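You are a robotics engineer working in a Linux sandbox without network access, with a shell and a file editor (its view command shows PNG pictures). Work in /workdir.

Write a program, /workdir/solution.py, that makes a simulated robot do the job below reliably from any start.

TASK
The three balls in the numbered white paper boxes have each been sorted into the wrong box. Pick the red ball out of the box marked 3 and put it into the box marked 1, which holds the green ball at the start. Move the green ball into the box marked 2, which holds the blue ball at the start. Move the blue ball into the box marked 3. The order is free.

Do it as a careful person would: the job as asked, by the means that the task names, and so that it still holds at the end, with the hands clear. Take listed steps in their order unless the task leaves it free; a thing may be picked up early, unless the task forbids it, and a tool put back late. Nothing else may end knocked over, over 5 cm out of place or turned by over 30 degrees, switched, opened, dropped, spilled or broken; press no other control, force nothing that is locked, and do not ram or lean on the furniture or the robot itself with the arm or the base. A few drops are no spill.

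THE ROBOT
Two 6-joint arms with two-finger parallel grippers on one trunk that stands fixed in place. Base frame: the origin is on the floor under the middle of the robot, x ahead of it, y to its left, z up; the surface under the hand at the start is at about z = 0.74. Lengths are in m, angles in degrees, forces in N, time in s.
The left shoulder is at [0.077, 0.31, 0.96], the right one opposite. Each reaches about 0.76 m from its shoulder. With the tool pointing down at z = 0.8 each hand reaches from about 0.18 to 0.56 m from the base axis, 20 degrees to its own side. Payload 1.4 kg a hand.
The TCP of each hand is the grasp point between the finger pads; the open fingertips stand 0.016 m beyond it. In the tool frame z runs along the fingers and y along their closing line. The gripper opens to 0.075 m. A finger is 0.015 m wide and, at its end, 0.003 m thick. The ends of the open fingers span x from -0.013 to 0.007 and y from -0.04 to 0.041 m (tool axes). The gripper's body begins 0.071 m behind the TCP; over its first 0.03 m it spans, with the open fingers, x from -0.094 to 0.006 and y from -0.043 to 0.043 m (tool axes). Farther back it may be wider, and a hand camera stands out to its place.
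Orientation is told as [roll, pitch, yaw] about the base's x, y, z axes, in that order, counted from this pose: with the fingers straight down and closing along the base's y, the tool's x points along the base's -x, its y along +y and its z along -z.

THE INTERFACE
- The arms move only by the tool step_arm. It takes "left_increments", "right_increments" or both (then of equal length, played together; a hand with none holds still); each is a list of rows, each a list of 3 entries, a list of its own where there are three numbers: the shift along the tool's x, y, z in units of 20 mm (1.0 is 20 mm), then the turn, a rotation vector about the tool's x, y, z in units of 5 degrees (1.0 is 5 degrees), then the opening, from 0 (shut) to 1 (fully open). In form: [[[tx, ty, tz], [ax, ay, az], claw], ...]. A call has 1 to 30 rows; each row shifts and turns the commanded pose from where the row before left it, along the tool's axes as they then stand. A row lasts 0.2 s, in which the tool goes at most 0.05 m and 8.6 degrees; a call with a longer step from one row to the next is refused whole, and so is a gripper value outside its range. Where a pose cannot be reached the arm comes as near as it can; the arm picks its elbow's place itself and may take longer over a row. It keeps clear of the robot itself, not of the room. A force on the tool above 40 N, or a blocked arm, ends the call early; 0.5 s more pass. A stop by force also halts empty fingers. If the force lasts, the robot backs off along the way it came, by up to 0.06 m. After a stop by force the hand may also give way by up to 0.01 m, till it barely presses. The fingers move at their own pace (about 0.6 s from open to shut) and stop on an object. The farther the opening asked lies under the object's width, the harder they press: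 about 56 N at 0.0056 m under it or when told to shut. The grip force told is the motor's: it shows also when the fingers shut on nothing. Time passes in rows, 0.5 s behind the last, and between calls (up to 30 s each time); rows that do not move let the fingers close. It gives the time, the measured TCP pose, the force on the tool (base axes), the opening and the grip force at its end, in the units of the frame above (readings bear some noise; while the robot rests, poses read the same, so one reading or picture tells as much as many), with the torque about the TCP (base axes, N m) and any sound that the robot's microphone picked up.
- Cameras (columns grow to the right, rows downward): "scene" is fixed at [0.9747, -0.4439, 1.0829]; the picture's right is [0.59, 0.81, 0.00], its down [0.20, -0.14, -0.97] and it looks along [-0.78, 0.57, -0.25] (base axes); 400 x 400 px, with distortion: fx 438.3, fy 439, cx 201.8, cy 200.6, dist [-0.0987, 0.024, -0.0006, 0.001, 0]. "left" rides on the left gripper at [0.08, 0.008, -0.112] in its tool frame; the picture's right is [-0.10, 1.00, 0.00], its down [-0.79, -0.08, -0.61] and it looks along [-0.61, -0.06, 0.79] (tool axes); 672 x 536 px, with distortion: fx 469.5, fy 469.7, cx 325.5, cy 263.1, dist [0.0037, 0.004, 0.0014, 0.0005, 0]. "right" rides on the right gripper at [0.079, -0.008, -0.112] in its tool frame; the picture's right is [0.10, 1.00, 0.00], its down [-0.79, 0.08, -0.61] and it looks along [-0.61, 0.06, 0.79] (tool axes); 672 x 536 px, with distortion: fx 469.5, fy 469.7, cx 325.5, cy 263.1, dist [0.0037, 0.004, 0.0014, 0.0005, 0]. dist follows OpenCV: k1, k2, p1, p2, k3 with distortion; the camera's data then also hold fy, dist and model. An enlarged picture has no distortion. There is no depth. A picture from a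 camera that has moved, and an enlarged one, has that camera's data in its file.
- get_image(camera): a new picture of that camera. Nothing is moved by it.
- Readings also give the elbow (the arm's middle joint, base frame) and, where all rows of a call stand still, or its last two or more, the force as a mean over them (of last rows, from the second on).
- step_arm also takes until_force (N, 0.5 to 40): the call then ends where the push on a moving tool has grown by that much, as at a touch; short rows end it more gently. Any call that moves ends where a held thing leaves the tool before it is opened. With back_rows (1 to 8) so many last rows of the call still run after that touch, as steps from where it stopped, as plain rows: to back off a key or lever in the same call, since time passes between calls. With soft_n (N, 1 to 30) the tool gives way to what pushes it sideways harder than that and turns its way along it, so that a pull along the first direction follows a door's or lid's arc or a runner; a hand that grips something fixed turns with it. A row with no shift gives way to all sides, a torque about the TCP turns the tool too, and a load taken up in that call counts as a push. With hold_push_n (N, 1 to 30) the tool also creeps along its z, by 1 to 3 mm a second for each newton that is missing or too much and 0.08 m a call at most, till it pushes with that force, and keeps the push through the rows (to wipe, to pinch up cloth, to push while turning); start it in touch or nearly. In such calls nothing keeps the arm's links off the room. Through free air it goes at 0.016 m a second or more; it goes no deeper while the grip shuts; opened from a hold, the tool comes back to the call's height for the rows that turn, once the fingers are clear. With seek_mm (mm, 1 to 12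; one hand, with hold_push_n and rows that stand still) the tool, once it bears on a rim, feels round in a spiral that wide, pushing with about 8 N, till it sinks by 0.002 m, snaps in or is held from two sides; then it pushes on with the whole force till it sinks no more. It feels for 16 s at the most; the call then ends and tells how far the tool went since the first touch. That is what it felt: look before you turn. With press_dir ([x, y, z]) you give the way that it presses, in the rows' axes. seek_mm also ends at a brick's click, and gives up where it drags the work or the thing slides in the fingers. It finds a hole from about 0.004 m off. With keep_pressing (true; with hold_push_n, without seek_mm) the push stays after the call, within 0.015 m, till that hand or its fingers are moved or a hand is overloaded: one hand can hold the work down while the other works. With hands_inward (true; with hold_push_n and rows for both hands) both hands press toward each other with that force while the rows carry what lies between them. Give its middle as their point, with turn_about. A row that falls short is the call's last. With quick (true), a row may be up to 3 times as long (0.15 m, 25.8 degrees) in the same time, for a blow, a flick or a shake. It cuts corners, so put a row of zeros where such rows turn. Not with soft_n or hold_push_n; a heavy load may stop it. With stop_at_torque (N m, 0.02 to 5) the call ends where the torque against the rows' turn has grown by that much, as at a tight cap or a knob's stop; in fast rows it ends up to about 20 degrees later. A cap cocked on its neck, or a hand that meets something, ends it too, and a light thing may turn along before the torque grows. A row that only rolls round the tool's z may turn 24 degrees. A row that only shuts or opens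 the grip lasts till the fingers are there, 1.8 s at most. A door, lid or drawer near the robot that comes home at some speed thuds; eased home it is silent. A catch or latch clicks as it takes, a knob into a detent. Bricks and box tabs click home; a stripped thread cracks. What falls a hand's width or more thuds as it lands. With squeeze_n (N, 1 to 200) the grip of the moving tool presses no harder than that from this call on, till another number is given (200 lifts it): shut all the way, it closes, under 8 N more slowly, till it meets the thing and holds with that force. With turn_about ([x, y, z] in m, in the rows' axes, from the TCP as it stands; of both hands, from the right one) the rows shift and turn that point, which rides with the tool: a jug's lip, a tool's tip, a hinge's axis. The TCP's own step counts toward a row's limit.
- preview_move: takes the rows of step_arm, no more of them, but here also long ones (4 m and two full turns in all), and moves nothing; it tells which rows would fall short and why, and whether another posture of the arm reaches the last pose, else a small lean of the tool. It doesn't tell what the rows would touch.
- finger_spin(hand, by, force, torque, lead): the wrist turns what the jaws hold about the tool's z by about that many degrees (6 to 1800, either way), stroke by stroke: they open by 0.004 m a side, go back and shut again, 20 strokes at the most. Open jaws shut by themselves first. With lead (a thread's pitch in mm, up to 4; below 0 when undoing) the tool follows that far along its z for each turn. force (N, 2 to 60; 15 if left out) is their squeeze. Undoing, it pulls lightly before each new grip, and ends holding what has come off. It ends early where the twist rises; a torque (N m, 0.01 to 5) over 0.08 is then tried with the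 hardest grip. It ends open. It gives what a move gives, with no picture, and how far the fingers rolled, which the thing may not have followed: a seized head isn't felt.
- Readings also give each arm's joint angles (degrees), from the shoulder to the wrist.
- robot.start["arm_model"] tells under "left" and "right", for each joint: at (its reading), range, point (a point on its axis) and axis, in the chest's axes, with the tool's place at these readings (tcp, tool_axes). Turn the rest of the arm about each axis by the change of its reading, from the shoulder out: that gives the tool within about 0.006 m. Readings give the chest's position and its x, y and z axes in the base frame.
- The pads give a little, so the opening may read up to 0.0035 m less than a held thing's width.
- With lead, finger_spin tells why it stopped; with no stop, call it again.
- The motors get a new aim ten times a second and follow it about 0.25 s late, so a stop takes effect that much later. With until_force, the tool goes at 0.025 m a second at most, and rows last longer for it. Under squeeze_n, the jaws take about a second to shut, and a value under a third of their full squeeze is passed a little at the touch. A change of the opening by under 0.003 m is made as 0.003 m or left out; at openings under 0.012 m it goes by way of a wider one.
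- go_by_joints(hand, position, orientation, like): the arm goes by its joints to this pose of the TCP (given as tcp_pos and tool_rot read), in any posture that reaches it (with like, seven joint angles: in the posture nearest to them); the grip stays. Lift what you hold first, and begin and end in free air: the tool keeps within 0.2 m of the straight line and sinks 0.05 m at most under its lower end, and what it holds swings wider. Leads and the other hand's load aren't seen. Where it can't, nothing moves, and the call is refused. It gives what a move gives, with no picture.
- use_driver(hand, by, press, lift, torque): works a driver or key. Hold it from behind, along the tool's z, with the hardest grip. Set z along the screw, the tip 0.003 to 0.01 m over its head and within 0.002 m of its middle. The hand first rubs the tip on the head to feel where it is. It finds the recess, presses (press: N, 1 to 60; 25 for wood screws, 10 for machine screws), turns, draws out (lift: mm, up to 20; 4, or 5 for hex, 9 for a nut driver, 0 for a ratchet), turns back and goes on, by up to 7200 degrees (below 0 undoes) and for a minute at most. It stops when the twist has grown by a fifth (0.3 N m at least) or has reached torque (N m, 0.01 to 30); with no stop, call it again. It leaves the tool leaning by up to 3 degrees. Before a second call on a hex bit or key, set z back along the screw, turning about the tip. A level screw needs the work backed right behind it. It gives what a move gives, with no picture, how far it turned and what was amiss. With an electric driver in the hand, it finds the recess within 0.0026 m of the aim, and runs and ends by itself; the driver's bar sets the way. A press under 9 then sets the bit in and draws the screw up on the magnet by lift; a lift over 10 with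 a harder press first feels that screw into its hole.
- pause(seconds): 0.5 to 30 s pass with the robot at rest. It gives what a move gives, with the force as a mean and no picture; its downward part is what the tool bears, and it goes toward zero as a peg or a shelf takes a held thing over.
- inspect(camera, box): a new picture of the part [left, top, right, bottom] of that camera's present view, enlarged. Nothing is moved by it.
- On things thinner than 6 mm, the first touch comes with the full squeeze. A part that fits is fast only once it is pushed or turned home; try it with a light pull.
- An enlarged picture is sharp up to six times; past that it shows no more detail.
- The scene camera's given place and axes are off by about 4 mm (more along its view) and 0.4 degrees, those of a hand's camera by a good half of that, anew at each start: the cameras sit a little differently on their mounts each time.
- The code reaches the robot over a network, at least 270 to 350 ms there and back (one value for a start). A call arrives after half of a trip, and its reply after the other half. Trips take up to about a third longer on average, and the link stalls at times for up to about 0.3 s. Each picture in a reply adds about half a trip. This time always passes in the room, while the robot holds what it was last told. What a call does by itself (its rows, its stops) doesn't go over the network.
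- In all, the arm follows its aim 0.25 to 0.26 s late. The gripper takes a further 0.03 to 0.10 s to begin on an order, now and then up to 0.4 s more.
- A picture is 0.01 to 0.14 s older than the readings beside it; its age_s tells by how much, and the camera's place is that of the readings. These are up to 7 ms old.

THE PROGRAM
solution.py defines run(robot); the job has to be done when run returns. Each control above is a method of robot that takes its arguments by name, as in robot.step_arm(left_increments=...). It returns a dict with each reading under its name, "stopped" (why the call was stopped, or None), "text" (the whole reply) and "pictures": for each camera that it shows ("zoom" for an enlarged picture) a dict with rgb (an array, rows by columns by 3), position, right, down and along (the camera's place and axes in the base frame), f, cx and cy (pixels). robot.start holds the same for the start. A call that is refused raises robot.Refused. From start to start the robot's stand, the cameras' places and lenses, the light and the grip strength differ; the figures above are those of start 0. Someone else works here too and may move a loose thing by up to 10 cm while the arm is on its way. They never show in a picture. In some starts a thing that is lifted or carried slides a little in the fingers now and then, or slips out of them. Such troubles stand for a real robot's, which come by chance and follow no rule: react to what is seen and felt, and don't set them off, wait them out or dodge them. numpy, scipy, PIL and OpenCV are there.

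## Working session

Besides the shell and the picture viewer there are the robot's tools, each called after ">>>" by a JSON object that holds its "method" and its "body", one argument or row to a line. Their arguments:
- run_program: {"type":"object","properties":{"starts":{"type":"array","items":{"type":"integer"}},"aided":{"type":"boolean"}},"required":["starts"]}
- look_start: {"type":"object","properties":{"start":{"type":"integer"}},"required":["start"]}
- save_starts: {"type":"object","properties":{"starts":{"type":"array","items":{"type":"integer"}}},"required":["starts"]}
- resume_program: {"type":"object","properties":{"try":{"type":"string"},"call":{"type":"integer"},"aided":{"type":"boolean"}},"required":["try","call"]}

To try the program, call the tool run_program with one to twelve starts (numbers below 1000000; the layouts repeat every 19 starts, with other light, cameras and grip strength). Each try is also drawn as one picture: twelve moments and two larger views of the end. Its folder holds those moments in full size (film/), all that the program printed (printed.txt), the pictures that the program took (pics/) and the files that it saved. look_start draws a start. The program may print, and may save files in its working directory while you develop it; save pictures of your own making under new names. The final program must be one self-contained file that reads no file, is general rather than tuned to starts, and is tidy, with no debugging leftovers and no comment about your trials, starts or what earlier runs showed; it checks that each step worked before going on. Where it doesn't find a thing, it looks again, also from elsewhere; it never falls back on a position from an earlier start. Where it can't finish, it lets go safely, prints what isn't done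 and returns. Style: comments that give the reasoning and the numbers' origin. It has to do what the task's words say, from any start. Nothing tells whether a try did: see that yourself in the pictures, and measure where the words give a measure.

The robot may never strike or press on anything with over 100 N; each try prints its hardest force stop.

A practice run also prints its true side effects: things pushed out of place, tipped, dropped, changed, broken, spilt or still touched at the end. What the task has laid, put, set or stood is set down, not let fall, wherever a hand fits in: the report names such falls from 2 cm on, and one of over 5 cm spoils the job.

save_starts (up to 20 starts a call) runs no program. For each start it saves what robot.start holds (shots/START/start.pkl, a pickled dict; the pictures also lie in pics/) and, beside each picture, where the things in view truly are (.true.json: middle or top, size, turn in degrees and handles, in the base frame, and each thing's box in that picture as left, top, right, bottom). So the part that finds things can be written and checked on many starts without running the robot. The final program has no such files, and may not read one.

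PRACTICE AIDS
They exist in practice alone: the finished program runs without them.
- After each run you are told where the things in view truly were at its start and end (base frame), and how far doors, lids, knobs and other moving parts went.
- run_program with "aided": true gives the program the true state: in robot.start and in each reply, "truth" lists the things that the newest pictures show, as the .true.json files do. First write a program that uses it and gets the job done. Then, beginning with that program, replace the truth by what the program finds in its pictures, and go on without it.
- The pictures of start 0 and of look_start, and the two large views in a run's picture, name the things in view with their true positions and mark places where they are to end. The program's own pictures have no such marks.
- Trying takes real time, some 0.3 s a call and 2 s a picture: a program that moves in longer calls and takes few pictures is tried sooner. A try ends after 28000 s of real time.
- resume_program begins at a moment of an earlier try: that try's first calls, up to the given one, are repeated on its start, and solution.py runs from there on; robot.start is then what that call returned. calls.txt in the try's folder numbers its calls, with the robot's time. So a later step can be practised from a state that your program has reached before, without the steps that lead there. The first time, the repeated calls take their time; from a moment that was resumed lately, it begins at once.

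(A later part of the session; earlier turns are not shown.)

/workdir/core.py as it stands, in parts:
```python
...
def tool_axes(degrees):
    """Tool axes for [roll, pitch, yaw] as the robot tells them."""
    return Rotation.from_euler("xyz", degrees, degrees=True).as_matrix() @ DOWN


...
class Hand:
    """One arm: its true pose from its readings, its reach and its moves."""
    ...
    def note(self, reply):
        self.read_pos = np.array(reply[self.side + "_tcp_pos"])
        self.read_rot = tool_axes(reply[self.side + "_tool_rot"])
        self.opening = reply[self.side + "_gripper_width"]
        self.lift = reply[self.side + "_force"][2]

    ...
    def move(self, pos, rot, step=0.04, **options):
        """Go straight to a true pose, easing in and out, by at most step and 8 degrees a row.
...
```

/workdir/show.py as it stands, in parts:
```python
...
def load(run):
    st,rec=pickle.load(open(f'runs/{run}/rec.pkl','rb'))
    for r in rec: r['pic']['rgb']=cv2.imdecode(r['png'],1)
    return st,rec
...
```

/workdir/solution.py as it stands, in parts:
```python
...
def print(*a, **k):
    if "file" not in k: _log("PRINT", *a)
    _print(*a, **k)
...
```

```bash
cd /workdir && sed -n 740,1100p core.py
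```

```text
        A box is moved by 0.1 at most and is wider than that, so it can't be taken for another.
        """
        others = [box.centre for n, box in self.boxes.items() if n != number]
        return [(box, fit, share) for box, fit, share in find_boxes(view, self.boxes[number].spot(), reach)
                if np.linalg.norm(others - box.centre, axis=1).min() > 0.08]

    def find_box(self, number):
        """Measure a box in a view that is centred on it."""
        old = self.boxes[number].spot()
        looks = [(old, CARRY)] + [(old + [0.08 * x, 0.08 * y, 0], SEARCH)
                                  for x, y in ((-1, 0), (0, 1), (0, -1), (1, 0))]
        for _ in range(8):
            if not looks:
                break
            point, height = looks.pop(0)
            view = self.look_at(point, height=height)
            for box, fit, share in self.outlines_of(number, view, 0.12) if view else []:
                if fit < BOX_FIT or share < 0.5:
                    continue
                if np.linalg.norm(box.spot() - point) < 0.025 and share > 0.7:
                    self.boxes[number] = box
                    return
                looks.insert(0, (box.spot(), CARRY))
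                break
        raise Setback(f"box {number} is nowhere in view")

    def find_ball(self, colour):
        """Look from other sides into the boxes near its last place, then over the whole table."""
        around = self.last_place.get(colour, np.array([0.45, 0.0, BALL_Z]))    # where both arms reach
        near = sorted((box.spot() for box in self.boxes.values() if box.depth(around) > -0.1),
                      key=lambda spot: np.linalg.norm(spot - around))
        looks = [(spot, swing, CARRY) for spot in near for swing in (70, -70)]
        # A view from the search height covers about 0.3 by 0.4.
        table = [np.array([x, y, BALL_Z]) for x in (0.3, 0.45, 0.62) for y in np.arange(-0.5, 0.6, 0.2)]
        table.sort(key=lambda point: np.linalg.norm(point - around))
        looks += [(point, 0, SEARCH) for point in [around] + table]
        for hand in sorted(self.hands, key=lambda h: h is not self.hand):
            self.take_over(hand)
            for point, swing, height in looks:
                if height == SEARCH:
                    if np.linalg.norm((point - hand.base)[:2]) > 0.7 or point[1] * np.sign(hand.base[1]) < -0.2:
                        continue
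                    hand.climb()
                self.look_at(point, swing, height)
                if colour in self.balls:
                    return
        raise Setback(f"the {colour} ball is nowhere in view")

    def calibrate_camera(self):
        """Hold the fingertips in front of a white box, where they show best, the nearest box first."""
        hand = self.hand
        spots = [box.spot() for box in self.boxes.values()] or list(self.last_place.values())
        for spot in sorted(spots, key=lambda spot: np.linalg.norm(spot - hand.base)):
            pose = None if hand.mount_known else hand.viewpoint(spot, 0, CARRY, behind_tips=True)
            if pose is not None:
                hand.grip = PICK_OPENING
                hand.travel(*pose)
                view = hand.picture()
                hand.calibrate_mount(view)
                self.read_balls(view)

    def name_boxes(self):
        """See each ball from near by, which calibrates the arm, and name the boxes by their balls."""
        views = []
        for colour in sorted(START_BOX, key=lambda c: c not in self.balls):
            if colour not in self.balls:
                self.find_ball(colour)
            for _ in range(2):
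                point = self.last_place[colour]
                views.append((self.look_at(point), point))
                if np.linalg.norm(self.last_place[colour] - point) < 0.05:
                    break
        self.calibrate_camera()
        found = [item for view, point in views if view for item in find_boxes(view, point, 0.12)]
        found = [box for box, fit, share in sorted(found, key=lambda item: -item[2])
                 if fit > BOX_FIT and share > 0.7]
        distinct = [box for k, box in enumerate(found)
                    if all(np.linalg.norm(box.centre - other.centre) > BOX_HALF for other in found[:k])]
        starts = [self.first_seen[colour].place() for colour in START_BOX]

        def strays(boxes):
            return [np.linalg.norm(box.spot() - start) for box, start in zip(boxes, starts)]
        boxes = min(permutations(distinct, len(starts)), key=lambda order: sum(strays(order)), default=None)
        # A ball lies anywhere in its box, and someone may have moved the box by 0.1 since.
        if boxes is None or max(strays(boxes)) > BOX_HALF + 0.1:
            self.balls.clear()
            self.first_seen.clear()
            raise Setback("not all boxes are in view")
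        self.boxes = dict(zip(START_BOX.values(), boxes))

    def survey(self):
        """Find all boxes and all balls afresh."""
        if not self.boxes:
            self.name_boxes()
            return
        self.calibrate_camera()
        self.balls.clear()
        here = self.hand.pose()[0]
        for number in sorted(self.boxes, key=lambda n: np.linalg.norm(self.boxes[n].spot() - here)):
            self.find_box(number)
        for colour in GOAL_BOX:
            if colour not in self.balls:
                self.find_ball(colour)
            if not self.box_of(colour):
                self.look_at(self.last_place[colour], height=SEARCH)

    def doubt(self, place, reason):
        """Ask for a fresh look from afar, unless one has already found the same place again."""
        if all(np.linalg.norm(place - other) > 0.01 for other in self.doubts):
            self.doubts.append(place)
            raise Setback(reason)

    def confirm_box(self, view, number):
        """Check from close by that a box has not been moved since it was measured.

        Only half of it may be in view, so the test is that no other place fits clearly better.
        """
        here, anywhere = (max([fit * share for _, fit, share in self.outlines_of(number, view, reach)], default=0)
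                          for reach in (0.01, 0.11))
        if here <= 0.65 * anywhere:
            self.doubt(self.boxes[number].spot(), f"box {number} is not where it was")

    # -- planning

    def in_sight(self, hand, spot, pos, rots):
        """Whether the camera sees a ball at spot over the walls, for stacks of tool poses."""
        lens_pos = pos + rots @ hand.mount
        sight = np.einsum("nij,ni->nj", rots, spot - lens_pos) @ hand.camera_rot
        clear = abs(sight[:, 1]) < 0.5 * sight[:, 2]        # the picture ends at 0.56
        # Where the line of sight comes down to the rims it has to be over the ball's own box.
        crossing = spot + (lens_pos - spot) * ((RIM + 0.002 - spot[2]) / (lens_pos[:, 2:] - spot[2]))
        for box in self.boxes.values():
            clear &= (box.depth(crossing) > 0) == (box.depth(spot) > 0)
        return clear

    def plan(self, hand, colour, spot, opening):
        """The best tool orientation for fingers round a ball at spot: (merit, position, axes).

        Merit is the room between the hand and all walls and other balls, of which 0.012 is
        enough, less a little for straying from the easiest posture. The hand widens upward and
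        comes straight down, so its last pose is its tightest.
        """
        rots, yaw, lean = hand.orientations(spot, np.arange(-100, 101, 10), np.arange(-8, 45, 2))
        pos = spot - turn(rots, grasp_point(rots))
        ok = hand.reaches(pos, rots) & hand.reaches(pos * [1, 1, 0] + CARRY * UP, rots)
        if not ok.any():
            return -np.inf, None, None
        pos, rots, yaw, lean = pos[ok], rots[ok], yaw[ok], lean[ok]
        fingers = finger_outline(opening, np.arange(FINGER[0, 0], -0.07, -0.005)).reshape(-1, 3)
        fingers = pos[:, None] + fingers @ np.swapaxes(rots, 1, 2)
        # The camera's housing is a cube of about 0.024 behind the lens.
        housing = pos + rots @ (hand.mount - 0.014 * hand.camera_rot[:, 2])
        room = housing[:, 2] - 0.017 - TABLE
        for box in self.boxes.values():
            side = 1 if box.depth(spot) > 0 else -1
            room = np.minimum(room, np.maximum(side * box.depth(fingers), fingers[..., 2] - RIM).min(1))
            room = np.minimum(room, np.maximum(abs(box.depth(housing)), housing[:, 2] - RIM) - 0.017)
        for other in self.balls:
            if other != colour:
                local = np.einsum("nij,ni->nj", rots, self.last_place[other] - pos)
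                far, thick = (np.interp(-local[:, 2], -FINGER[:, 0], FINGER[:, k]) for k in (1, 2))
                gap_x = np.maximum(local[:, 0] - FINGER_EDGE, 0.77 * (far - local[:, 0]))
                gap_y = abs(local[:, 1]) - opening / 2 - thick
                room = np.minimum(room, np.hypot(np.maximum(gap_x, 0), np.maximum(gap_y, 0)) - BALL_R)
        # 0.001 of room is worth 10 degrees of lean or 30 of yaw.
        merit = np.minimum(room, 0.012) - 1e-4 * abs(lean - 10) - 3.3e-5 * abs(yaw)
        if opening == PICK_OPENING:
            merit -= 0.006 * ~self.in_sight(hand, spot, pos + HOVER * UP, rots)
        for arm, at, axes in self.failures:
            if arm is hand and np.linalg.norm(at - spot) < 0.025:
                # Try another way in, and after some failures the other arm.
                merit -= 0.003 + 0.008 * (angle_between(rots, axes) < np.radians(20))
        best = merit.argmax()
        return merit[best], pos[best], rots[best]

    def plan_put(self, hand, colour, number):
        """As plan, for the best spot in a box: its middle, or else 0.03 clear of a ball there."""
        box = self.boxes[number]
        others = [self.last_place[c] for c in self.balls if c != colour and self.box_of(c) == number]
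        plans = []
        for radius, count in ((0.0, 1), (0.012, 8), (0.026, 16), (0.034, 16)):
            for a in box.yaw + np.arange(count) * 2 * np.pi / count:
                spot = box.spot() + radius * np.array([np.cos(a), np.sin(a), 0])
                gap = min([np.linalg.norm(spot - other) for other in others] + [0.03])
                if gap > 0.02:
                    merit, pos, rot = self.plan(hand, colour, spot, RELEASE_OPENING)
                    plans.append((merit - 0.1 * radius - 0.5 * (0.03 - gap), pos, rot))
            if plans and max(p[0] for p in plans) > 0.008:
                break
        return max(plans, key=lambda p: p[0], default=(-np.inf, None, None))

    def choose(self):
        """The next move as (hand, colour, box): into an empty box if there is one."""
        puts = {(hand, colour, number): self.plan_put(hand, colour, number)[0]
                for hand in self.hands for colour in self.unsorted() for number in self.boxes
                if number != self.box_of(colour) or number == GOAL_BOX[colour]}
        picks = {(hand, colour): self.plan(hand, colour, self.last_place[colour], PICK_OPENING)[0]
                 for hand in self.hands for colour in self.unsorted()}
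        merits = {}
        for (hand, colour, number), put in puts.items():
            merit = min(picks[hand, colour], put) - 0.008 * (hand is not self.hand)
            if number != GOAL_BOX[colour]:
                # A relay: the other arm takes it on from a box that both reach.
                other = self.hands[hand is self.hands[0]]
                merit = min(merit, puts[other, colour, number], puts[other, colour, GOAL_BOX[colour]]) - 0.04
            if any(self.box_of(c) == number for c in self.balls if c != colour):
                # Sharing a box is easiest where the arm has most freedom, near the robot.
                merit -= 0.04 * np.linalg.norm(self.boxes[number].centre)
            merits[hand, colour, number] = merit
        best = max(merits, key=merits.get)
        if not np.isfinite(merits[best]):
            raise Setback("no arm reaches both a ball and its box")
        return best

    def unsorted(self):
        return [colour for colour, number in GOAL_BOX.items()
                if self.box_of(colour) != number or colour in self.fallen]

    # -- acting

    def take_over(self, hand):
        for other in self.hands:
            if other is not hand:
                other.park()
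        self.hand = hand

    def pick(self, colour, number):
        hand, spot, source = self.hand, self.last_place[colour], self.box_of(colour)
        _, pos, rot = self.plan(hand, colour, spot, PICK_OPENING)
        hand.grip = PICK_OPENING
        hand.travel(pos + HOVER * UP, rot)
        view = hand.picture()
        if colour not in self.read_balls(view):
            self.doubt(spot, f"the {colour} ball is not where it was")
        if source:
            self.confirm_box(view, source)

        # Down in stages, each aimed by an enlarged view as long as the wall leaves one.
        self.fallen.discard(colour)
        self.failures.append((hand, pos, rot))          # until it has worked
        for height in (0.028, 0.010, 0.0):
            self.read_balls(hand.picture(around=self.last_place[colour]))
            if np.linalg.norm(self.last_place[colour] - spot) > 0.012:
                raise Setback(f"the {colour} ball has moved")
            spot = self.last_place[colour]
            pos = spot - rot @ grasp_point(rot)
            if height:
                hand.lower(pos + height * UP, rot, 0.0025)
        del self.balls[colour]
        for each in self.hands:
            each.latest.pop(colour, None)
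        hand.touch_down(pos, rot)
        hand.set_grip(0.0)
        if not hand.holds_ball():
            raise Setback(f"the fingers missed the {colour} ball")
        self.failures.pop()
        self.load = colour, number
        hand.rise()

    def put(self):
        hand, (colour, number) = self.hand, self.load
        _, pos, rot = self.plan_put(hand, colour, number)
        if pos is None:
            # Out of this arm's reach now: into the box that it reaches best, and on from there.
            self.load = colour, max(self.boxes, key=lambda n: self.plan_put(hand, colour, n)[0])
            raise Setback(f"box {number} is out of reach")
        hand.travel(pos + HOVER * UP, rot)
        view = hand.picture()
        if not hand.holds_ball():
            raise Setback(f"the {colour} ball slipped out")
        inmates = {c: self.last_place[c] for c in self.balls if self.box_of(c) == number}
        self.read_balls(view)
        for other, place in inmates.items():
            if np.linalg.norm(self.last_place[other] - place) > 0.012:
                self.doubt(place, f"the {other} ball has moved")
        self.confirm_box(view, number)
        held = hand.held_point(view, colour)
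        if held is not None:
            # A ball that has slid toward the tips meets the floor before they do.
            pos = pos + max(0.0, (rot @ (grasp_point(rot) - held))[2]) * UP
        self.set_down(pos, rot)

    def set_down(self, pos, rot):
        hand = self.hand
        self.failures.append((hand, pos, rot))          # until it has worked
        hand.lower(pos + 0.030 * UP, rot, 0.004)
        hand.lower(pos + 0.010 * UP, rot, 0.003)
        hand.touch_down(pos, rot)
        self.failures.pop()
        self.let_go()

    def let_go(self):
        """Open the fingers, also after a slip or a miss; the ball is then looked for under them."""
        if self.load:
            self.last_place[self.load[0]] = np.append(self.hand.pose()[0][:2], BALL_Z)
            if not self.hand.holds_ball():
                self.fallen.add(self.load[0])
        self.load = None
        self.hand.set_grip(RELEASE_OPENING)
        self.hand.rise()

    def advance(self):
        """Move one ball, from whatever state things are in; True if there is none left to move."""
        looker = self.hand
        looker.rest()
        if self.load and looker.holds_ball():
            self.find_box(self.load[1])
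        else:
            if looker.grip == 0:
                self.let_go()
            self.survey()
            if not self.unsorted():
                return True
            hand, colour, number = self.choose()
            if not hand is looker is self.hand:
                # Each arm has its own errors, so it has to see everything for itself.
                self.take_over(hand)
                return False
            self.pick(colour, number)
        self.put()
        self.doubts.clear()
        return False

    def put_back(self):
        """Giving up: a ball that is still held goes back to where it was taken from."""
        if self.load:
            colour = self.load[0]
            _, pos, rot = self.plan(self.hand, colour, self.last_place[colour], RELEASE_OPENING)
            if pos is not None:
                self.hand.travel(pos + HOVER * UP, rot)
                self.set_down(pos, rot)

    def attempt(self, step):
        try:
            return step()
        except (Setback, self.robot.Refused) as setback:
            print("Setback:", setback)
            return False

    def begin(self):
        """See what both hands have in view, and give the job to the arm that is nearer to it."""
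        for hand in self.hands:
            self.read_balls(View(hand, self.robot.start["pictures"][hand.side]))
        self.take_over(min(self.hands, key=lambda hand: sum(
            np.linalg.norm(place - hand.base) ** 2 for place in self.last_place.values())))

    def work(self):
        self.attempt(self.begin)
        # Three moves, two changes of arm and the last look take six rounds; the rest is for setbacks.
        done = any(self.attempt(self.advance) for _ in range(20))
        self.attempt(self.put_back)
        if self.hand.grip == 0:
            self.attempt(self.let_go)
        self.attempt(self.hand.park)
        if done:
            print("Done: each ball was seen in its box.")
        else:
            print("Not done:", ", ".join(f"{c} ball into box {GOAL_BOX[c]}" for c in self.unsorted()))
```

```bash
cd /workdir && sed -n 1098,1110p core.py; cat dev.py; cat build.sh; for f in x2.py x3.py x4.py; do echo "--- $f"; cat $f; done; cat sm.sh lg.sh; ls runs | tail -40
```

```text
            print("Not done:", ", ".join(f"{c} ball into box {GOAL_BOX[c]}" for c in self.unsorted()))


def run(robot):
    Job(robot).work()


# ================= development only
import pickle, time as _time, traceback as _tb
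np.set_printoptions(precision=1, suppress=True, linewidth=200)
_LOG = open("dev.txt", "w"); _ST = {"n": 0, "t": 0, "truth": {}}; _REC = []
def _log(*a): print("[%d %.1f]" % (_ST["n"], _ST["t"]), *a, file=_LOG, flush=True)
class _Rob:
    def __init__(s, r): s.r = r; s.start = r.start; s.Refused = r.Refused
    def __getattr__(s, name):
        f = getattr(s.r, name)
        def g(**k):
            r = f(**k); _ST["n"] += 1; _ST["t"] = r.get("time", _ST["t"]); _ST["last"] = r
            if r.get("pictures") and "truth" in r:
                _log("   truth", " ".join("%s(%d,%d,%d)" % ((t["name"][0],) + tuple(round(x * 1e3) for x in t["centre"])) + ("%+d" % round(t["yaw"] + 90) if t["name"] != "ball" else "") for t in r["truth"] if t["name"] in ("ball", "paper box"))); _ST["truth"] = r["truth"]
            if r.get("stopped") or "sound" in r.get("text", ""): _log("STOP/SOUND", r.get("stopped"), [l for l in r["text"].split("\n") if "sound" in l])
            return r
        return g
def _wrap(cls, name, after):
    f = getattr(cls, name)
    def g(self, *a, **k):
        out = f(self, *a, **k); after(self, out, *a, **k); return out
    setattr(cls, name, g)
def _rpy(R): return Rotation.from_matrix(R @ DOWN).as_euler("xyz", degrees=True)
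_wrap(Hand, "move", lambda h, o, pos, rot, *a, **k: _log("move", h.side[0], pos * 1e3, _rpy(rot), "miss", (h.pose()[0] - pos) * 1e3, "F", _ST["last"][h.side + "_force"], "w %.1f" % (h.opening * 1e3)))
_wrap(Hand, "set_grip", lambda h, o, w: _log("grip", w, "w %.1f" % (h.opening * 1e3), "f", _ST["last"][h.side + "_finger_force"], "pos", h.pose()[0] * 1e3, "F", _ST["last"][h.side + "_force"]))
_wrap(Job, "read_balls", lambda j, o, v: _log("balls", " ".join("%s%s%s~%.1f" % (c[0], v.hand.sightings[v.hand.latest[c]].by_size() * 1e3, v.hand.sightings[v.hand.latest[c]].on_floor()[:2] * 1e3, v.hand.sightings[v.hand.latest[c]].spread * 1e3) for c in o), "err", np.degrees(v.hand.errors[:5]), v.hand.errors[5:] * 1e3, "mount", (v.hand.mount - v.hand.told_mount) * 1e3))
_wrap(Hand, "calibrate_mount", lambda h, o, v: _log("MOUNT", h.side, h.mount_known, (h.mount - h.told_mount) * 1e3))
_wrap(Hand, "held_point", lambda h, o, *a: _log("HELD", None if o is None else o * 1e3))
_mml = cv2.minMaxLoc
def _mm(m):
    o = _mml(m); _log("likeness %.2f" % o[1]); return o
cv2.minMaxLoc = _mm
_fb = find_boxes
def find_boxes(view, middle, reach):
    o = _fb(view, middle, reach); _log("boxes", reach, middle[:2]*1e3, [(str(b[0].centre * 1e3), round(np.degrees(b[0].yaw))) + tuple(round(float(x), 2) for x in b[1:]) for b in o]); return o
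_wrap(Job, "choose", lambda j, o, *a: _log("CHOOSE", o[0].side, o[1:]))
_vi = View.__init__
def _vinit(self, hand, pic, *a):
    _vi(self, hand, pic, *a); _REC.append(dict(n=_ST["n"], truth=_ST["truth"], side=hand.side, opening=hand.opening, errors=hand.errors.copy(), mount=hand.mount.copy(), pic={k: v for k, v in pic.items() if k != "rgb"}, png=cv2.imencode(".jpg", pic["rgb"], [1, 97])[1]))
View.__init__ = _vinit
_print = print
def print(*a, **k):
    if "file" not in k: _log("PRINT", *a)
    _print(*a, **k)
_run = run
def run(robot):
    t0 = _time.process_time()
    try: _run(_Rob(robot))
    except Exception: _log(_tb.format_exc()); raise
    finally:
        _log("cpu", _time.process_time() - t0)
        st = dict(robot.start); pickle.dump((st, _REC), open("rec.pkl", "wb"))
#!/bin/bash
cd /workdir; cat core.py dev.py $1 > solution.py; python3 -m py_compile solution.py
--- x2.py

# ---- emulate a slip: open the fingers for a moment at some fraction of a carry
_SL = {"carry": 0, "done": False}
_play = Hand.play
def _slip_play(self, rows, **o):
    seed = int(abs(self.robot.start["right_tcp_pos"][0] * 1e4) + abs(self.robot.start["left_tcp_pos"][1] * 1e4) + self.robot.start["pictures"]["right"]["rgb"][::50, ::50].sum())
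    rng = np.random.default_rng(seed); which, frac = rng.integers(3), rng.uniform(0.0, 0.6)
    if self.holds_ball() and len(rows) > 8 and not _SL["done"] and self.pose()[0][2] > 0.825:
        if _SL["carry"] == which:
            k = int(frac * len(rows)); _SL["done"] = True
            rows = [[r[0], r[1], 0.35 if k <= i < k + 3 else 0.0] for i, r in enumerate(rows)]
            _log("SLIP carry", which, "frac %.2f" % frac)
        _SL["carry"] += 1
    return _play(self, rows, **o)
Hand.play = _slip_play
--- x3.py

# ---- the first two balls are set down somewhere on the table instead
_N = {"n": 0}
_put = Job.put
def _stray_put(self):
    if _N["n"] >= 2: return _put(self)
    _N["n"] += 1
    hand, colour = self.hand, self.load[0]
    rng = np.random.default_rng(int(self.robot.start["pictures"]["right"]["rgb"][::50, ::50].sum()) + _N["n"])
    mid = self.boxes[2].centre
    for _ in range(300):
        t = np.append(mid + [rng.uniform(-0.08, 0.27), rng.uniform(-0.25, 0.25)], BALL_Z)
        if t[0] - mid[0] > 0.2 and abs(t[1] - mid[1]) > 0.12: continue
        if t[0] - mid[0] > 0.15 and t[1] - mid[1] < -0.15: continue
        if t[0] < 0.28 or max(b.depth(t) for b in self.boxes.values()) > -0.02: continue
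        m, pos, rot = self.plan(hand, colour, t, RELEASE_OPENING)
        if m > 0.004: break
    _log("STRAY", colour, t * 1e3)
    old = self.last_place[colour]
    hand.travel(pos + HOVER * UP, rot); self.set_down(pos, rot)
    self.last_place[colour] = old
Job.put = _stray_put
_uns = Job.unsorted
def _u(self):
    u = _uns(self)
    return [c for c in u if self.box_of(c)] if _N["n"] < 2 else u
Job.unsorted = _u
--- x4.py

# ---- drag a box with the fingers before one of the picks, without telling the job
_D = {"n": 0}
_pick = Job.pick
def _drag_pick(self, colour, number):
    rng = np.random.default_rng(int(self.robot.start["pictures"]["right"]["rgb"][::50, ::50].sum()) + 5)
    when = rng.integers(3); _D["n"] += 1
    if _D["n"] == when + 1:
        hand = self.hand; n = [number, self.box_of(colour)][rng.integers(2)]; box = self.boxes[n]
        for _ in range(500):
            a, d = rng.uniform(0, 2 * np.pi), rng.uniform(0.05, 0.10); u = np.array([np.cos(a), np.sin(a), 0]); end = box.spot() + d * u
            if end[0] < 0.29 or end[0] > 0.6 or end[1] < -0.2 + 0.3 * max(0, end[0] - 0.45): continue
            if any(abs(box.centre + f * d * u[:2] - o.centre).max() < 0.128 for k, o in self.boxes.items() if k != n for f in (0.5, 1)): continue
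            reach = 0.05 / max(abs(u[0]), abs(u[1]))
            rots, yaw, lean = hand.orientations(box.spot(), np.arange(-90, 91, 10), np.arange(0, 31, 5))
            p0 = box.spot() + 0.022 * UP; p1 = p0 + (d + reach - 0.025) * u
            ok = hand.reaches(p0 + 0 * rots[:, 0], rots) & hand.reaches(p1 + 0 * rots[:, 0], rots)
            if ok.any(): break
        rot = rots[np.where(ok, lean + abs(yaw) / 3, 999).argmin()]
        _log("DRAG", n, "for", colour, number, d * u * 1e3)
        p0 = p0 + 0.012 * UP + 0.01 * u; p1 = p1 + 0.012 * UP
        hand.grip = 0.004; hand.travel(p0 + 0.05 * UP, rot); hand.settle(p0, rot, 0.004, 3, 0.012); hand.settle(p1, rot, 0.01, 2, 0.008); hand.move(p1 - 0.02 * u, rot, 0.01); hand.rise()
        hand.set_grip(RELEASE_OPENING)
    return _pick(self, colour, number)
Job.pick = _drag_pick
#!/bin/bash
# short summary of runs
for r in "$@"; do r=$(basename $r); echo "== $r"; ./lg.sh $r | grep -E "CHOOSE|grip|STOP|PRINT|MOUNT|likeness|HELD|Error|Trace" | cut -c1-110; ./lg.sh $r | grep truth | tail -1; done
#!/bin/bash
# compact log: lg.sh RUN [from] [to]
awk -v a=${2:-0} -v b=${3:-99999} '{n=substr($1,2)+0; if(n>=a && n<=b) print}' runs/$1/dev.txt | sed -E 's/ err \[.*//; s/ +/ /g; s/\[ /[/g; s/ \]/]/g; s/'"'"'//g' | awk '/truth/{k=$0; sub(/^[^]]*\]/,"",k); if(k==last) next; last=k} {print}' | cut -c1-190
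009_start11
009_start12
009_start13
009_start14
009_start15
009_start5
010_start19
010_start20
010_start21
010_start22
010_start23
010_start24
010_start25
010_start26
010_start27
010_start28
010_start29
010_start30
011_start0
011_start1
011_start2
011_start3
011_start4
011_start5
011_start6
011_start7
012_start10
012_start11
012_start12
012_start13
012_start8
012_start9
013_start0
013_start1
013_start2
013_start3
013_start4
013_start5
013_start6
013_start7
```

```bash
cd /workdir && ./lg.sh 013_start2 92 112; sed -n 100,110p runs/013_start2/calls.txt | cut -c1-400; cat runs/013_start2/printed.txt | tail -20
```

```text
[93 139.9] truth b(519,-169,749) p(522,-166,763)+0 b(377,-108,749) p(380,-85,764)+0 b(379,-80,749) p(523,5,764)+0
[93 139.9] balls g[374.9 -112.5 748.9][374.7 -112.6]~8.2 b[376.1 -84.3 750.2][376.4 -84.1]~10.8 r[515.2 -174.1 750.7][516.2 -174.1]~17.0
[94 139.9] balls g[374.9 -112.4 749.9][375. -112.3]~3.3 b[375.7 -84.6 752.][376.6 -83.8]~3.9
[94 139.9] boxes 0.12 [380.4 -86.] [([378.4 -86.], -3, 0.8, 0.86), ([468.4 -8.], -15, 0.51, 0.44), ([464.4 -170.], 0, 0.12, 1.0)]
[95 143.3] move r [450.3 -41.4 920.8] [0. -15. 33.8] miss [0.5 -1.5 7.8] F [6.6, 5.1, 1.4] w 21.9
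[97 144.8] balls 
[97 144.8] boxes 0.12 [522. 8.7] [([520. 4.7], -3, 0.94, 0.86)]
[97 144.8] CHOOSE right (blue, 3)
[97 144.8] DRAG 3 for blue 3 [-25.9 58.9 0.]
[98 148.5] move r [515.9 13.8 844.] [0. -30. 43.5] miss [-1.6 -2.1 -1.] F [-12.0, -6.4, -0.3] w 3.4
[99 149.6] move r [515.9 13.8 833.5] [0. -30. 43.5] miss [-0. 0.9 2.3] F [-3.4, -1.9, 0.7] w 3.4
[100 151.8] move r [515.9 13.8 783.5] [0. -30. 43.5] miss [0.6 2.5 1.6] F [-0.5, -0.5, 1.7] w 3.4
[101 155.8] move r [482.1 90.7 783.5] [0. -30. 43.5] miss [0.7 -1. -3.5] F [-5.2, -4.5, 0.4] w 3.4
[102 157.2] move r [490.2 72.3 783.5] [0. -30. 43.5] miss [-8.3 -1.2 -17.6] F [-3.3, -2.0, -2.1] w 3.4
[103 159.4] move r [481.9 71.2 844.] [0. -28. 43.] miss [2.4 -0.3 -2.] F [11.3, 8.6, 0.0] w 3.4
[104 160.7] grip 0.022 w 22.4 f 0.1 pos [483.1 70.3 849.3] F [-4.6, -4.0, -2.0]
[105 163.6] STOP/SOUND stopped in row 8 (right hand): the arm was blocked; the commanded pose is now the measured one []
[105 163.6] PRINT Setback: the right arm stopped in row 8 (right hand): the arm was blocked; the commanded pose is now the measured one
[107 167.8] move r [332.6 -118.9 933.3] [0. -5. 33.9] miss [1.7 3.2 -2.8] F [1.5, 1.1, -1.2] w 26.4
[109 169.3] truth b(519,-169,749) p(522,-166,763)+0 b(377,-108,749) p(380,-85,764)+0 b(379,-80,749) p(511,48,764)+5
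[109 169.3] balls g[376.7 -113.6 748.7][376.4 -113.8]~7.7 b[377.9 -85.5 750.4][378.2 -85.3]~7.8 r[516.1 -176.1 751.4][517.8 -176.1]~14.9
[110 169.3] balls g[376.5 -113.6 749.8][376.6 -113.5]~3.6 b[377.3 -85.8 752.3][378.4 -84.9]~3.9
[110 169.3] boxes 0.12 [378.4 -86.] [([378.4 -86.], 0, 0.82, 0.87)]
[111 172.6] move r [451.2 -193.1 927.7] [0. -10. 15.6] miss [-3.2 -2.5 8.5] F [-6.9, -1.8, -2.0] w 26.4
100 151.8 s step_arm
101 155.8 s step_arm
102 157.2 s step_arm
103 159.4 s step_arm
104 160.7 s step_arm
105 163.6 s step_arm
106 165.2 s pause
107 167.8 s step_arm
108 169.3 s pause
109 169.6 s get_image
110 170.2 s inspect
Setback: the right arm stopped in row 8 (right hand): the arm was blocked; the commanded pose is now the measured one
Done: each ball was seen in its box.
```

```bash
cd /workdir && cat > x5.py <<'EOF'

def run(robot):
    st, rec = pickle.load(open("/workdir/runs/013_start2/rec.pkl", "rb")) if False else (None, None)
    import json
    D = json.loads(_DATA)
    r = robot.start
    print({k: r[k] for k in r if k.startswith("right_")})
    class H(Hand):
        def __init__(s): pass
    h = H(); h.robot = robot; h.side = "right"; h.note(r); h.grip = 0.026; h.still = True
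    for k in ("base", "cross", "errors"): setattr(h, k, np.array(D[k]))
    h.links = D["links"]; h.shoulder_out = D["shoulder_out"]
    f = robot.step_arm
    def play(rows, **o):
        print(np.round([sum(x[:2], []) for x in rows], 2).tolist())
        try: print(robot.preview_move(right_increments=rows)["text"])
        except Exception as e: print("pv", e)
        rep = f(right_increments=rows); print(rep["text"]); h.note(rep)
    h.play = play
    h.move(np.array([0.378, -0.088, 0.844]), tool_axes([0, -10, 84]))
    robot.get_image(camera="scene")
EOF
python3 - <<'EOF'
import pickle, json, numpy as np, sys
sys.path.insert(0,'.')
import core
st, rec = pickle.load(open("runs/013_start2/rec.pkl","rb"))
class R: start=st
h=core.Hand(R,"right")
e=[x for x in rec if x["n"]<=104 and x["side"]=="right"][-1]["errors"]
d=dict(base=h.base.tolist(),cross=h.cross.tolist(),errors=e.tolist(),links=h.links,shoulder_out=h.shoulder_out)
s=open("x5.py").read()
open("x5b.py","w").write("\n_DATA = %r\n"%json.dumps(d)+s)
print(np.degrees(e[:5]))
EOF
cat core.py x5b.py > solution.py; python3 -m py_compile solution.py; grep -n "84" runs/013_start2/dev.txt | grep move | head
```

```text
[ 1.59782262 -1.36685334 -6.53132552 -0.0373332   1.42969844]
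30:[19 29.6] move r [ 516.7 -173.   844. ] [  0.  -10.   15.5] miss [-4.4  2.4  1.5] F [-0.5, 0.1, 0.9] w 25.8
47:[33 48.8] move r [ 520.8 -177.2  844. ] [ -0.1 -10.3  15.7] miss [ -2.7  -0.8 -18.8] F [1.5, 0.0, -0.4] w 13.9
48:[34 50.0] move r [ 520.8 -177.2  844. ] [ -0.1 -10.3  15.7] miss [-0.8 -0.4  1.1] F [6.0, 1.2, -0.6] w 13.9
49:[35 54.7] move r [ 382.4 -115.1  844. ] [  0.  -12.   90.3] miss [-7.2 -5.8 -4.9] F [-2.0, -1.4, -3.3] w 13.9
50:[36 55.7] move r [ 382.4 -115.1  844. ] [  0.  -12.   90.3] miss [6.5 4.3 6.8] F [5.7, 3.8, 0.1] w 13.9
63:[46 69.9] move r [ 385.9 -113.9  844. ] [ -0.7 -12.3  90.5] miss [ -5.2  -3.5 -13. ] F [1.9, 1.0, -1.6] w 21.9
64:[47 71.1] move r [ 385.9 -113.9  844. ] [ -0.7 -12.3  90.5] miss [-0.2 -0.   0.6] F [2.2, 0.9, -1.4] w 21.9
82:[60 92.5] move r [517.8   8.6 844. ] [  0.  -30.    3.8] miss [ 1.1 -3.4 -0.2] F [-1.8, -2.5, 1.3] w 25.8
98:[73 110.4] move r [516.8  11.  844. ] [  0.1 -30.3   3.7] miss [ -5.4  -4.6 -25.8] F [1.2, 0.9, -2.6] w 13.9
99:[74 111.8] move r [516.8  11.  844. ] [  0.1 -30.3   3.7] miss [2.4 1.3 5.5] F [5.4, 4.3, -1.1] w 13.9
```

>>> {"method": "resume_program", "body": {
  "try": "013_start2",
  "call": 104,
  "aided": true
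}}

```text
start 2: the program ran to its end; ended at 164 s after 3 calls; force stops 0; side effects: none; picture: runs/014_start2/film.png
truly, at the start (base frame, m): ball middle [0.52, 0.01, 0.749], turned -90.0 degrees; paper box middle [0.522, -0.166, 0.763], turned -90.0 degrees; ball middle [0.52, -0.17, 0.749], turned -90.0 degrees; paper box middle [0.382, -0.085, 0.764], turned -90.0 degrees; ball middle [0.38, -0.08, 0.749], turned -90.0 degrees; paper box middle [0.523, 0.005, 0.764], turned -90.0 degrees; large gear wheel middle [0.622, -0.385, 0.825], turned -90.0 degrees; plastic bag middle [0.634, -0.424, 0.886]; insulating tape roll middle [0.663, -0.252, 0.749], turned -90.0 degrees; whiteboard marker middle [0.692, -0.321, 0.749], turned -76.0 degrees
truly, at the end (base frame, m): ball middle [0.519, -0.169, 0.749], turned -73.0 degrees; paper box middle [0.522, -0.166, 0.763], turned -90.0 degrees; ball middle [0.377, -0.108, 0.749], turned -19.0 degrees; paper box middle [0.38, -0.085, 0.764], turned -90.0 degrees; ball middle [0.379, -0.08, 0.749], turned -90.0 degrees; paper box middle [0.511, 0.048, 0.764], turned -85.0 degrees; insulating tape roll middle [0.663, -0.252, 0.749], turned -90.0 degrees; ballpoint pen middle [0.659, 0.113, 0.745], turned 108.0 degrees; large gear wheel middle [0.622, -0.385, 0.825], turned -90.0 degrees; plastic bag middle [0.634, -0.424, 0.886]
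truly, parts that move: control key slides from 0 (shut) to 3 (open) mm: -0 at the start, -0 to -0 on the way, -0 at the end; shift key slides from 0 (shut) to 3 (open) mm: -0 at the start, -0 to -0 on the way, -0 at the end; function key slides from 0 (shut) to 3 (open) mm: -0 at the start, -0 to -0 on the way, -0 at the end
{'right_tcp_pos': [0.4945, 0.0601, 0.8392], 'right_tool_rot': [-0.3, -22.2, 44.4], 'right_force': [-5.0, -3.4, -2.3], 'right_mean force': [1.35, 1.32, -1.28], 'right_wrist_torque': [0.04, -0.05, -0.03], 'right_gripper_width': 0.0224, 'right_finger_force': 0.0, 'right_joint angles': [39.5, 66.9, 0.0, 33.5, 57.4, 88.4, -4.5], 'right_elbow': [0.2631, -0.133, 1.0639]}
[[0.26, -0.05, -0.11, -0.09, 0.1, -0.23], [0.76, -0.14, -0.3, -0.25, 0.3, -0.67], [1.19, -0.13, -0.44, -0.39, 0.45, -1.03], [1.48, -0.01, -0.49, -0.48, 0.56, -1.26], [1.59, 0.18, -0.44, -0.51, 0.59, -1.34], [1.49, 0.36, -0.32, -0.48, 0.56, -1.26], [1.18, 0.44, -0.19, -0.39, 0.45, -1.03], [0.75, 0.36, -0.08, -0.25, 0.3, -0.67], [0.25, 0.14, -0.02, -0.09, 0.1, -0.23]]
every row is in reach
time: 163.6
left_tcp_pos: [0.2853, 0.4263, 0.9751]
left_tool_rot: [0.6, 0.4, 0.1]
left_force: [-0.2, -0.8, 1.3]
left_wrist_torque: [0.0, 0.02, 0.02]
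left_gripper_width: 0.075
left_finger_force: 0.0
left_joint angles: [-24.8, 5.6, 0.0, 99.9, 74.6, 90.7, -24.7]
left_elbow: [0.102, 0.3189, 1.2229]
right_tcp_pos: [0.3836, -0.0976, 0.8357]
right_tool_rot: [5.2, -5.4, 84.7]
right_force: [-0.4, 0.2, -2.7]
right_wrist_torque: [0.01, -0.02, -0.05]
right_gripper_width: 0.0264
right_finger_force: 0.1
right_joint angles: [33.9, 36.6, 0.0, 88.8, 55.2, 82.5, -51.0]
right_elbow: [0.2071, -0.201, 1.1722]
right joints allow a turn about the tool's z of: [180.0, -60.0]
chest position: [-0.0, -0.0001, 0.9598]
chest axes: [[1.0, 0.0, 0.0], [0.0, 1.0, 0.0], [0.0, 0.0, 1.0]]
```

```bash
cd /workdir && cat > solution.py <<'EOF'
def run(robot):
    print(robot.start["text"])
    robot.get_image(camera="scene"); robot.get_image(camera="right")
EOF
```

```text
(no output)
```

>>> {"method": "resume_program", "body": {
  "try": "013_start2",
  "call": 105,
  "aided": true
}}

```text
start 2: the program ran to its end; ended at 165 s after 2 calls; force stops 0; side effects: none; picture: runs/015_start2/film.png
truly, at the start (base frame, m): ball middle [0.52, 0.01, 0.749], turned -90.0 degrees; paper box middle [0.522, -0.166, 0.763], turned -90.0 degrees; ball middle [0.52, -0.17, 0.749], turned -90.0 degrees; paper box middle [0.382, -0.085, 0.764], turned -90.0 degrees; ball middle [0.38, -0.08, 0.749], turned -90.0 degrees; paper box middle [0.523, 0.005, 0.764], turned -90.0 degrees; large gear wheel middle [0.622, -0.385, 0.825], turned -90.0 degrees; plastic bag middle [0.634, -0.424, 0.886]; insulating tape roll middle [0.663, -0.252, 0.749], turned -90.0 degrees; whiteboard marker middle [0.692, -0.321, 0.749], turned -76.0 degrees
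truly, at the end (base frame, m): ball middle [0.519, -0.169, 0.749], turned -73.0 degrees; paper box middle [0.522, -0.166, 0.763], turned -90.0 degrees; ball middle [0.377, -0.108, 0.749], turned -19.0 degrees; paper box middle [0.38, -0.085, 0.764], turned -90.0 degrees; ball middle [0.379, -0.08, 0.749], turned -90.0 degrees; paper box middle [0.511, 0.048, 0.764], turned -85.0 degrees; insulating tape roll middle [0.663, -0.252, 0.749], turned -90.0 degrees; ballpoint pen middle [0.659, 0.113, 0.745], turned 108.0 degrees; large gear wheel middle [0.622, -0.385, 0.825], turned -90.0 degrees; plastic bag middle [0.634, -0.424, 0.886]
time: 163.6
left_tcp_pos: [0.2853, 0.4263, 0.9751]
left_tool_rot: [0.6, 0.4, 0.1]
left_force: [-0.2, 0.2, 0.0]
left_wrist_torque: [-0.01, 0.02, 0.02]
left_gripper_width: 0.075
left_finger_force: 0.0
left_joint angles: [-24.8, 5.6, 0.0, 99.9, 74.6, 90.7, -24.7]
left_elbow: [0.102, 0.3189, 1.2229]
right_tcp_pos: [0.3809, -0.0981, 0.835]
right_tool_rot: [4.1, -4.5, 75.4]
right_force: [-3.4, -1.6, -0.5]
right_wrist_torque: [-0.05, 0.04, -0.04]
right_gripper_width: 0.0264
right_finger_force: 0.0
right_joint angles: [33.9, 36.1, 0.0, 89.9, 53.4, 83.9, -41.6]
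right_elbow: [0.2059, -0.2019, 1.1731]
right joints allow a turn about the tool's z of: [170.0, -70.0]
chest position: [-0.0, -0.0001, 0.9598]
chest axes: [[1.0, 0.0, 0.0], [0.0, 1.0, 0.0], [0.0, 0.0, 1.0]]
stops so far: 1
stopped in row 8 (right hand): the arm was blocked; the commanded pose is now the measured one
```

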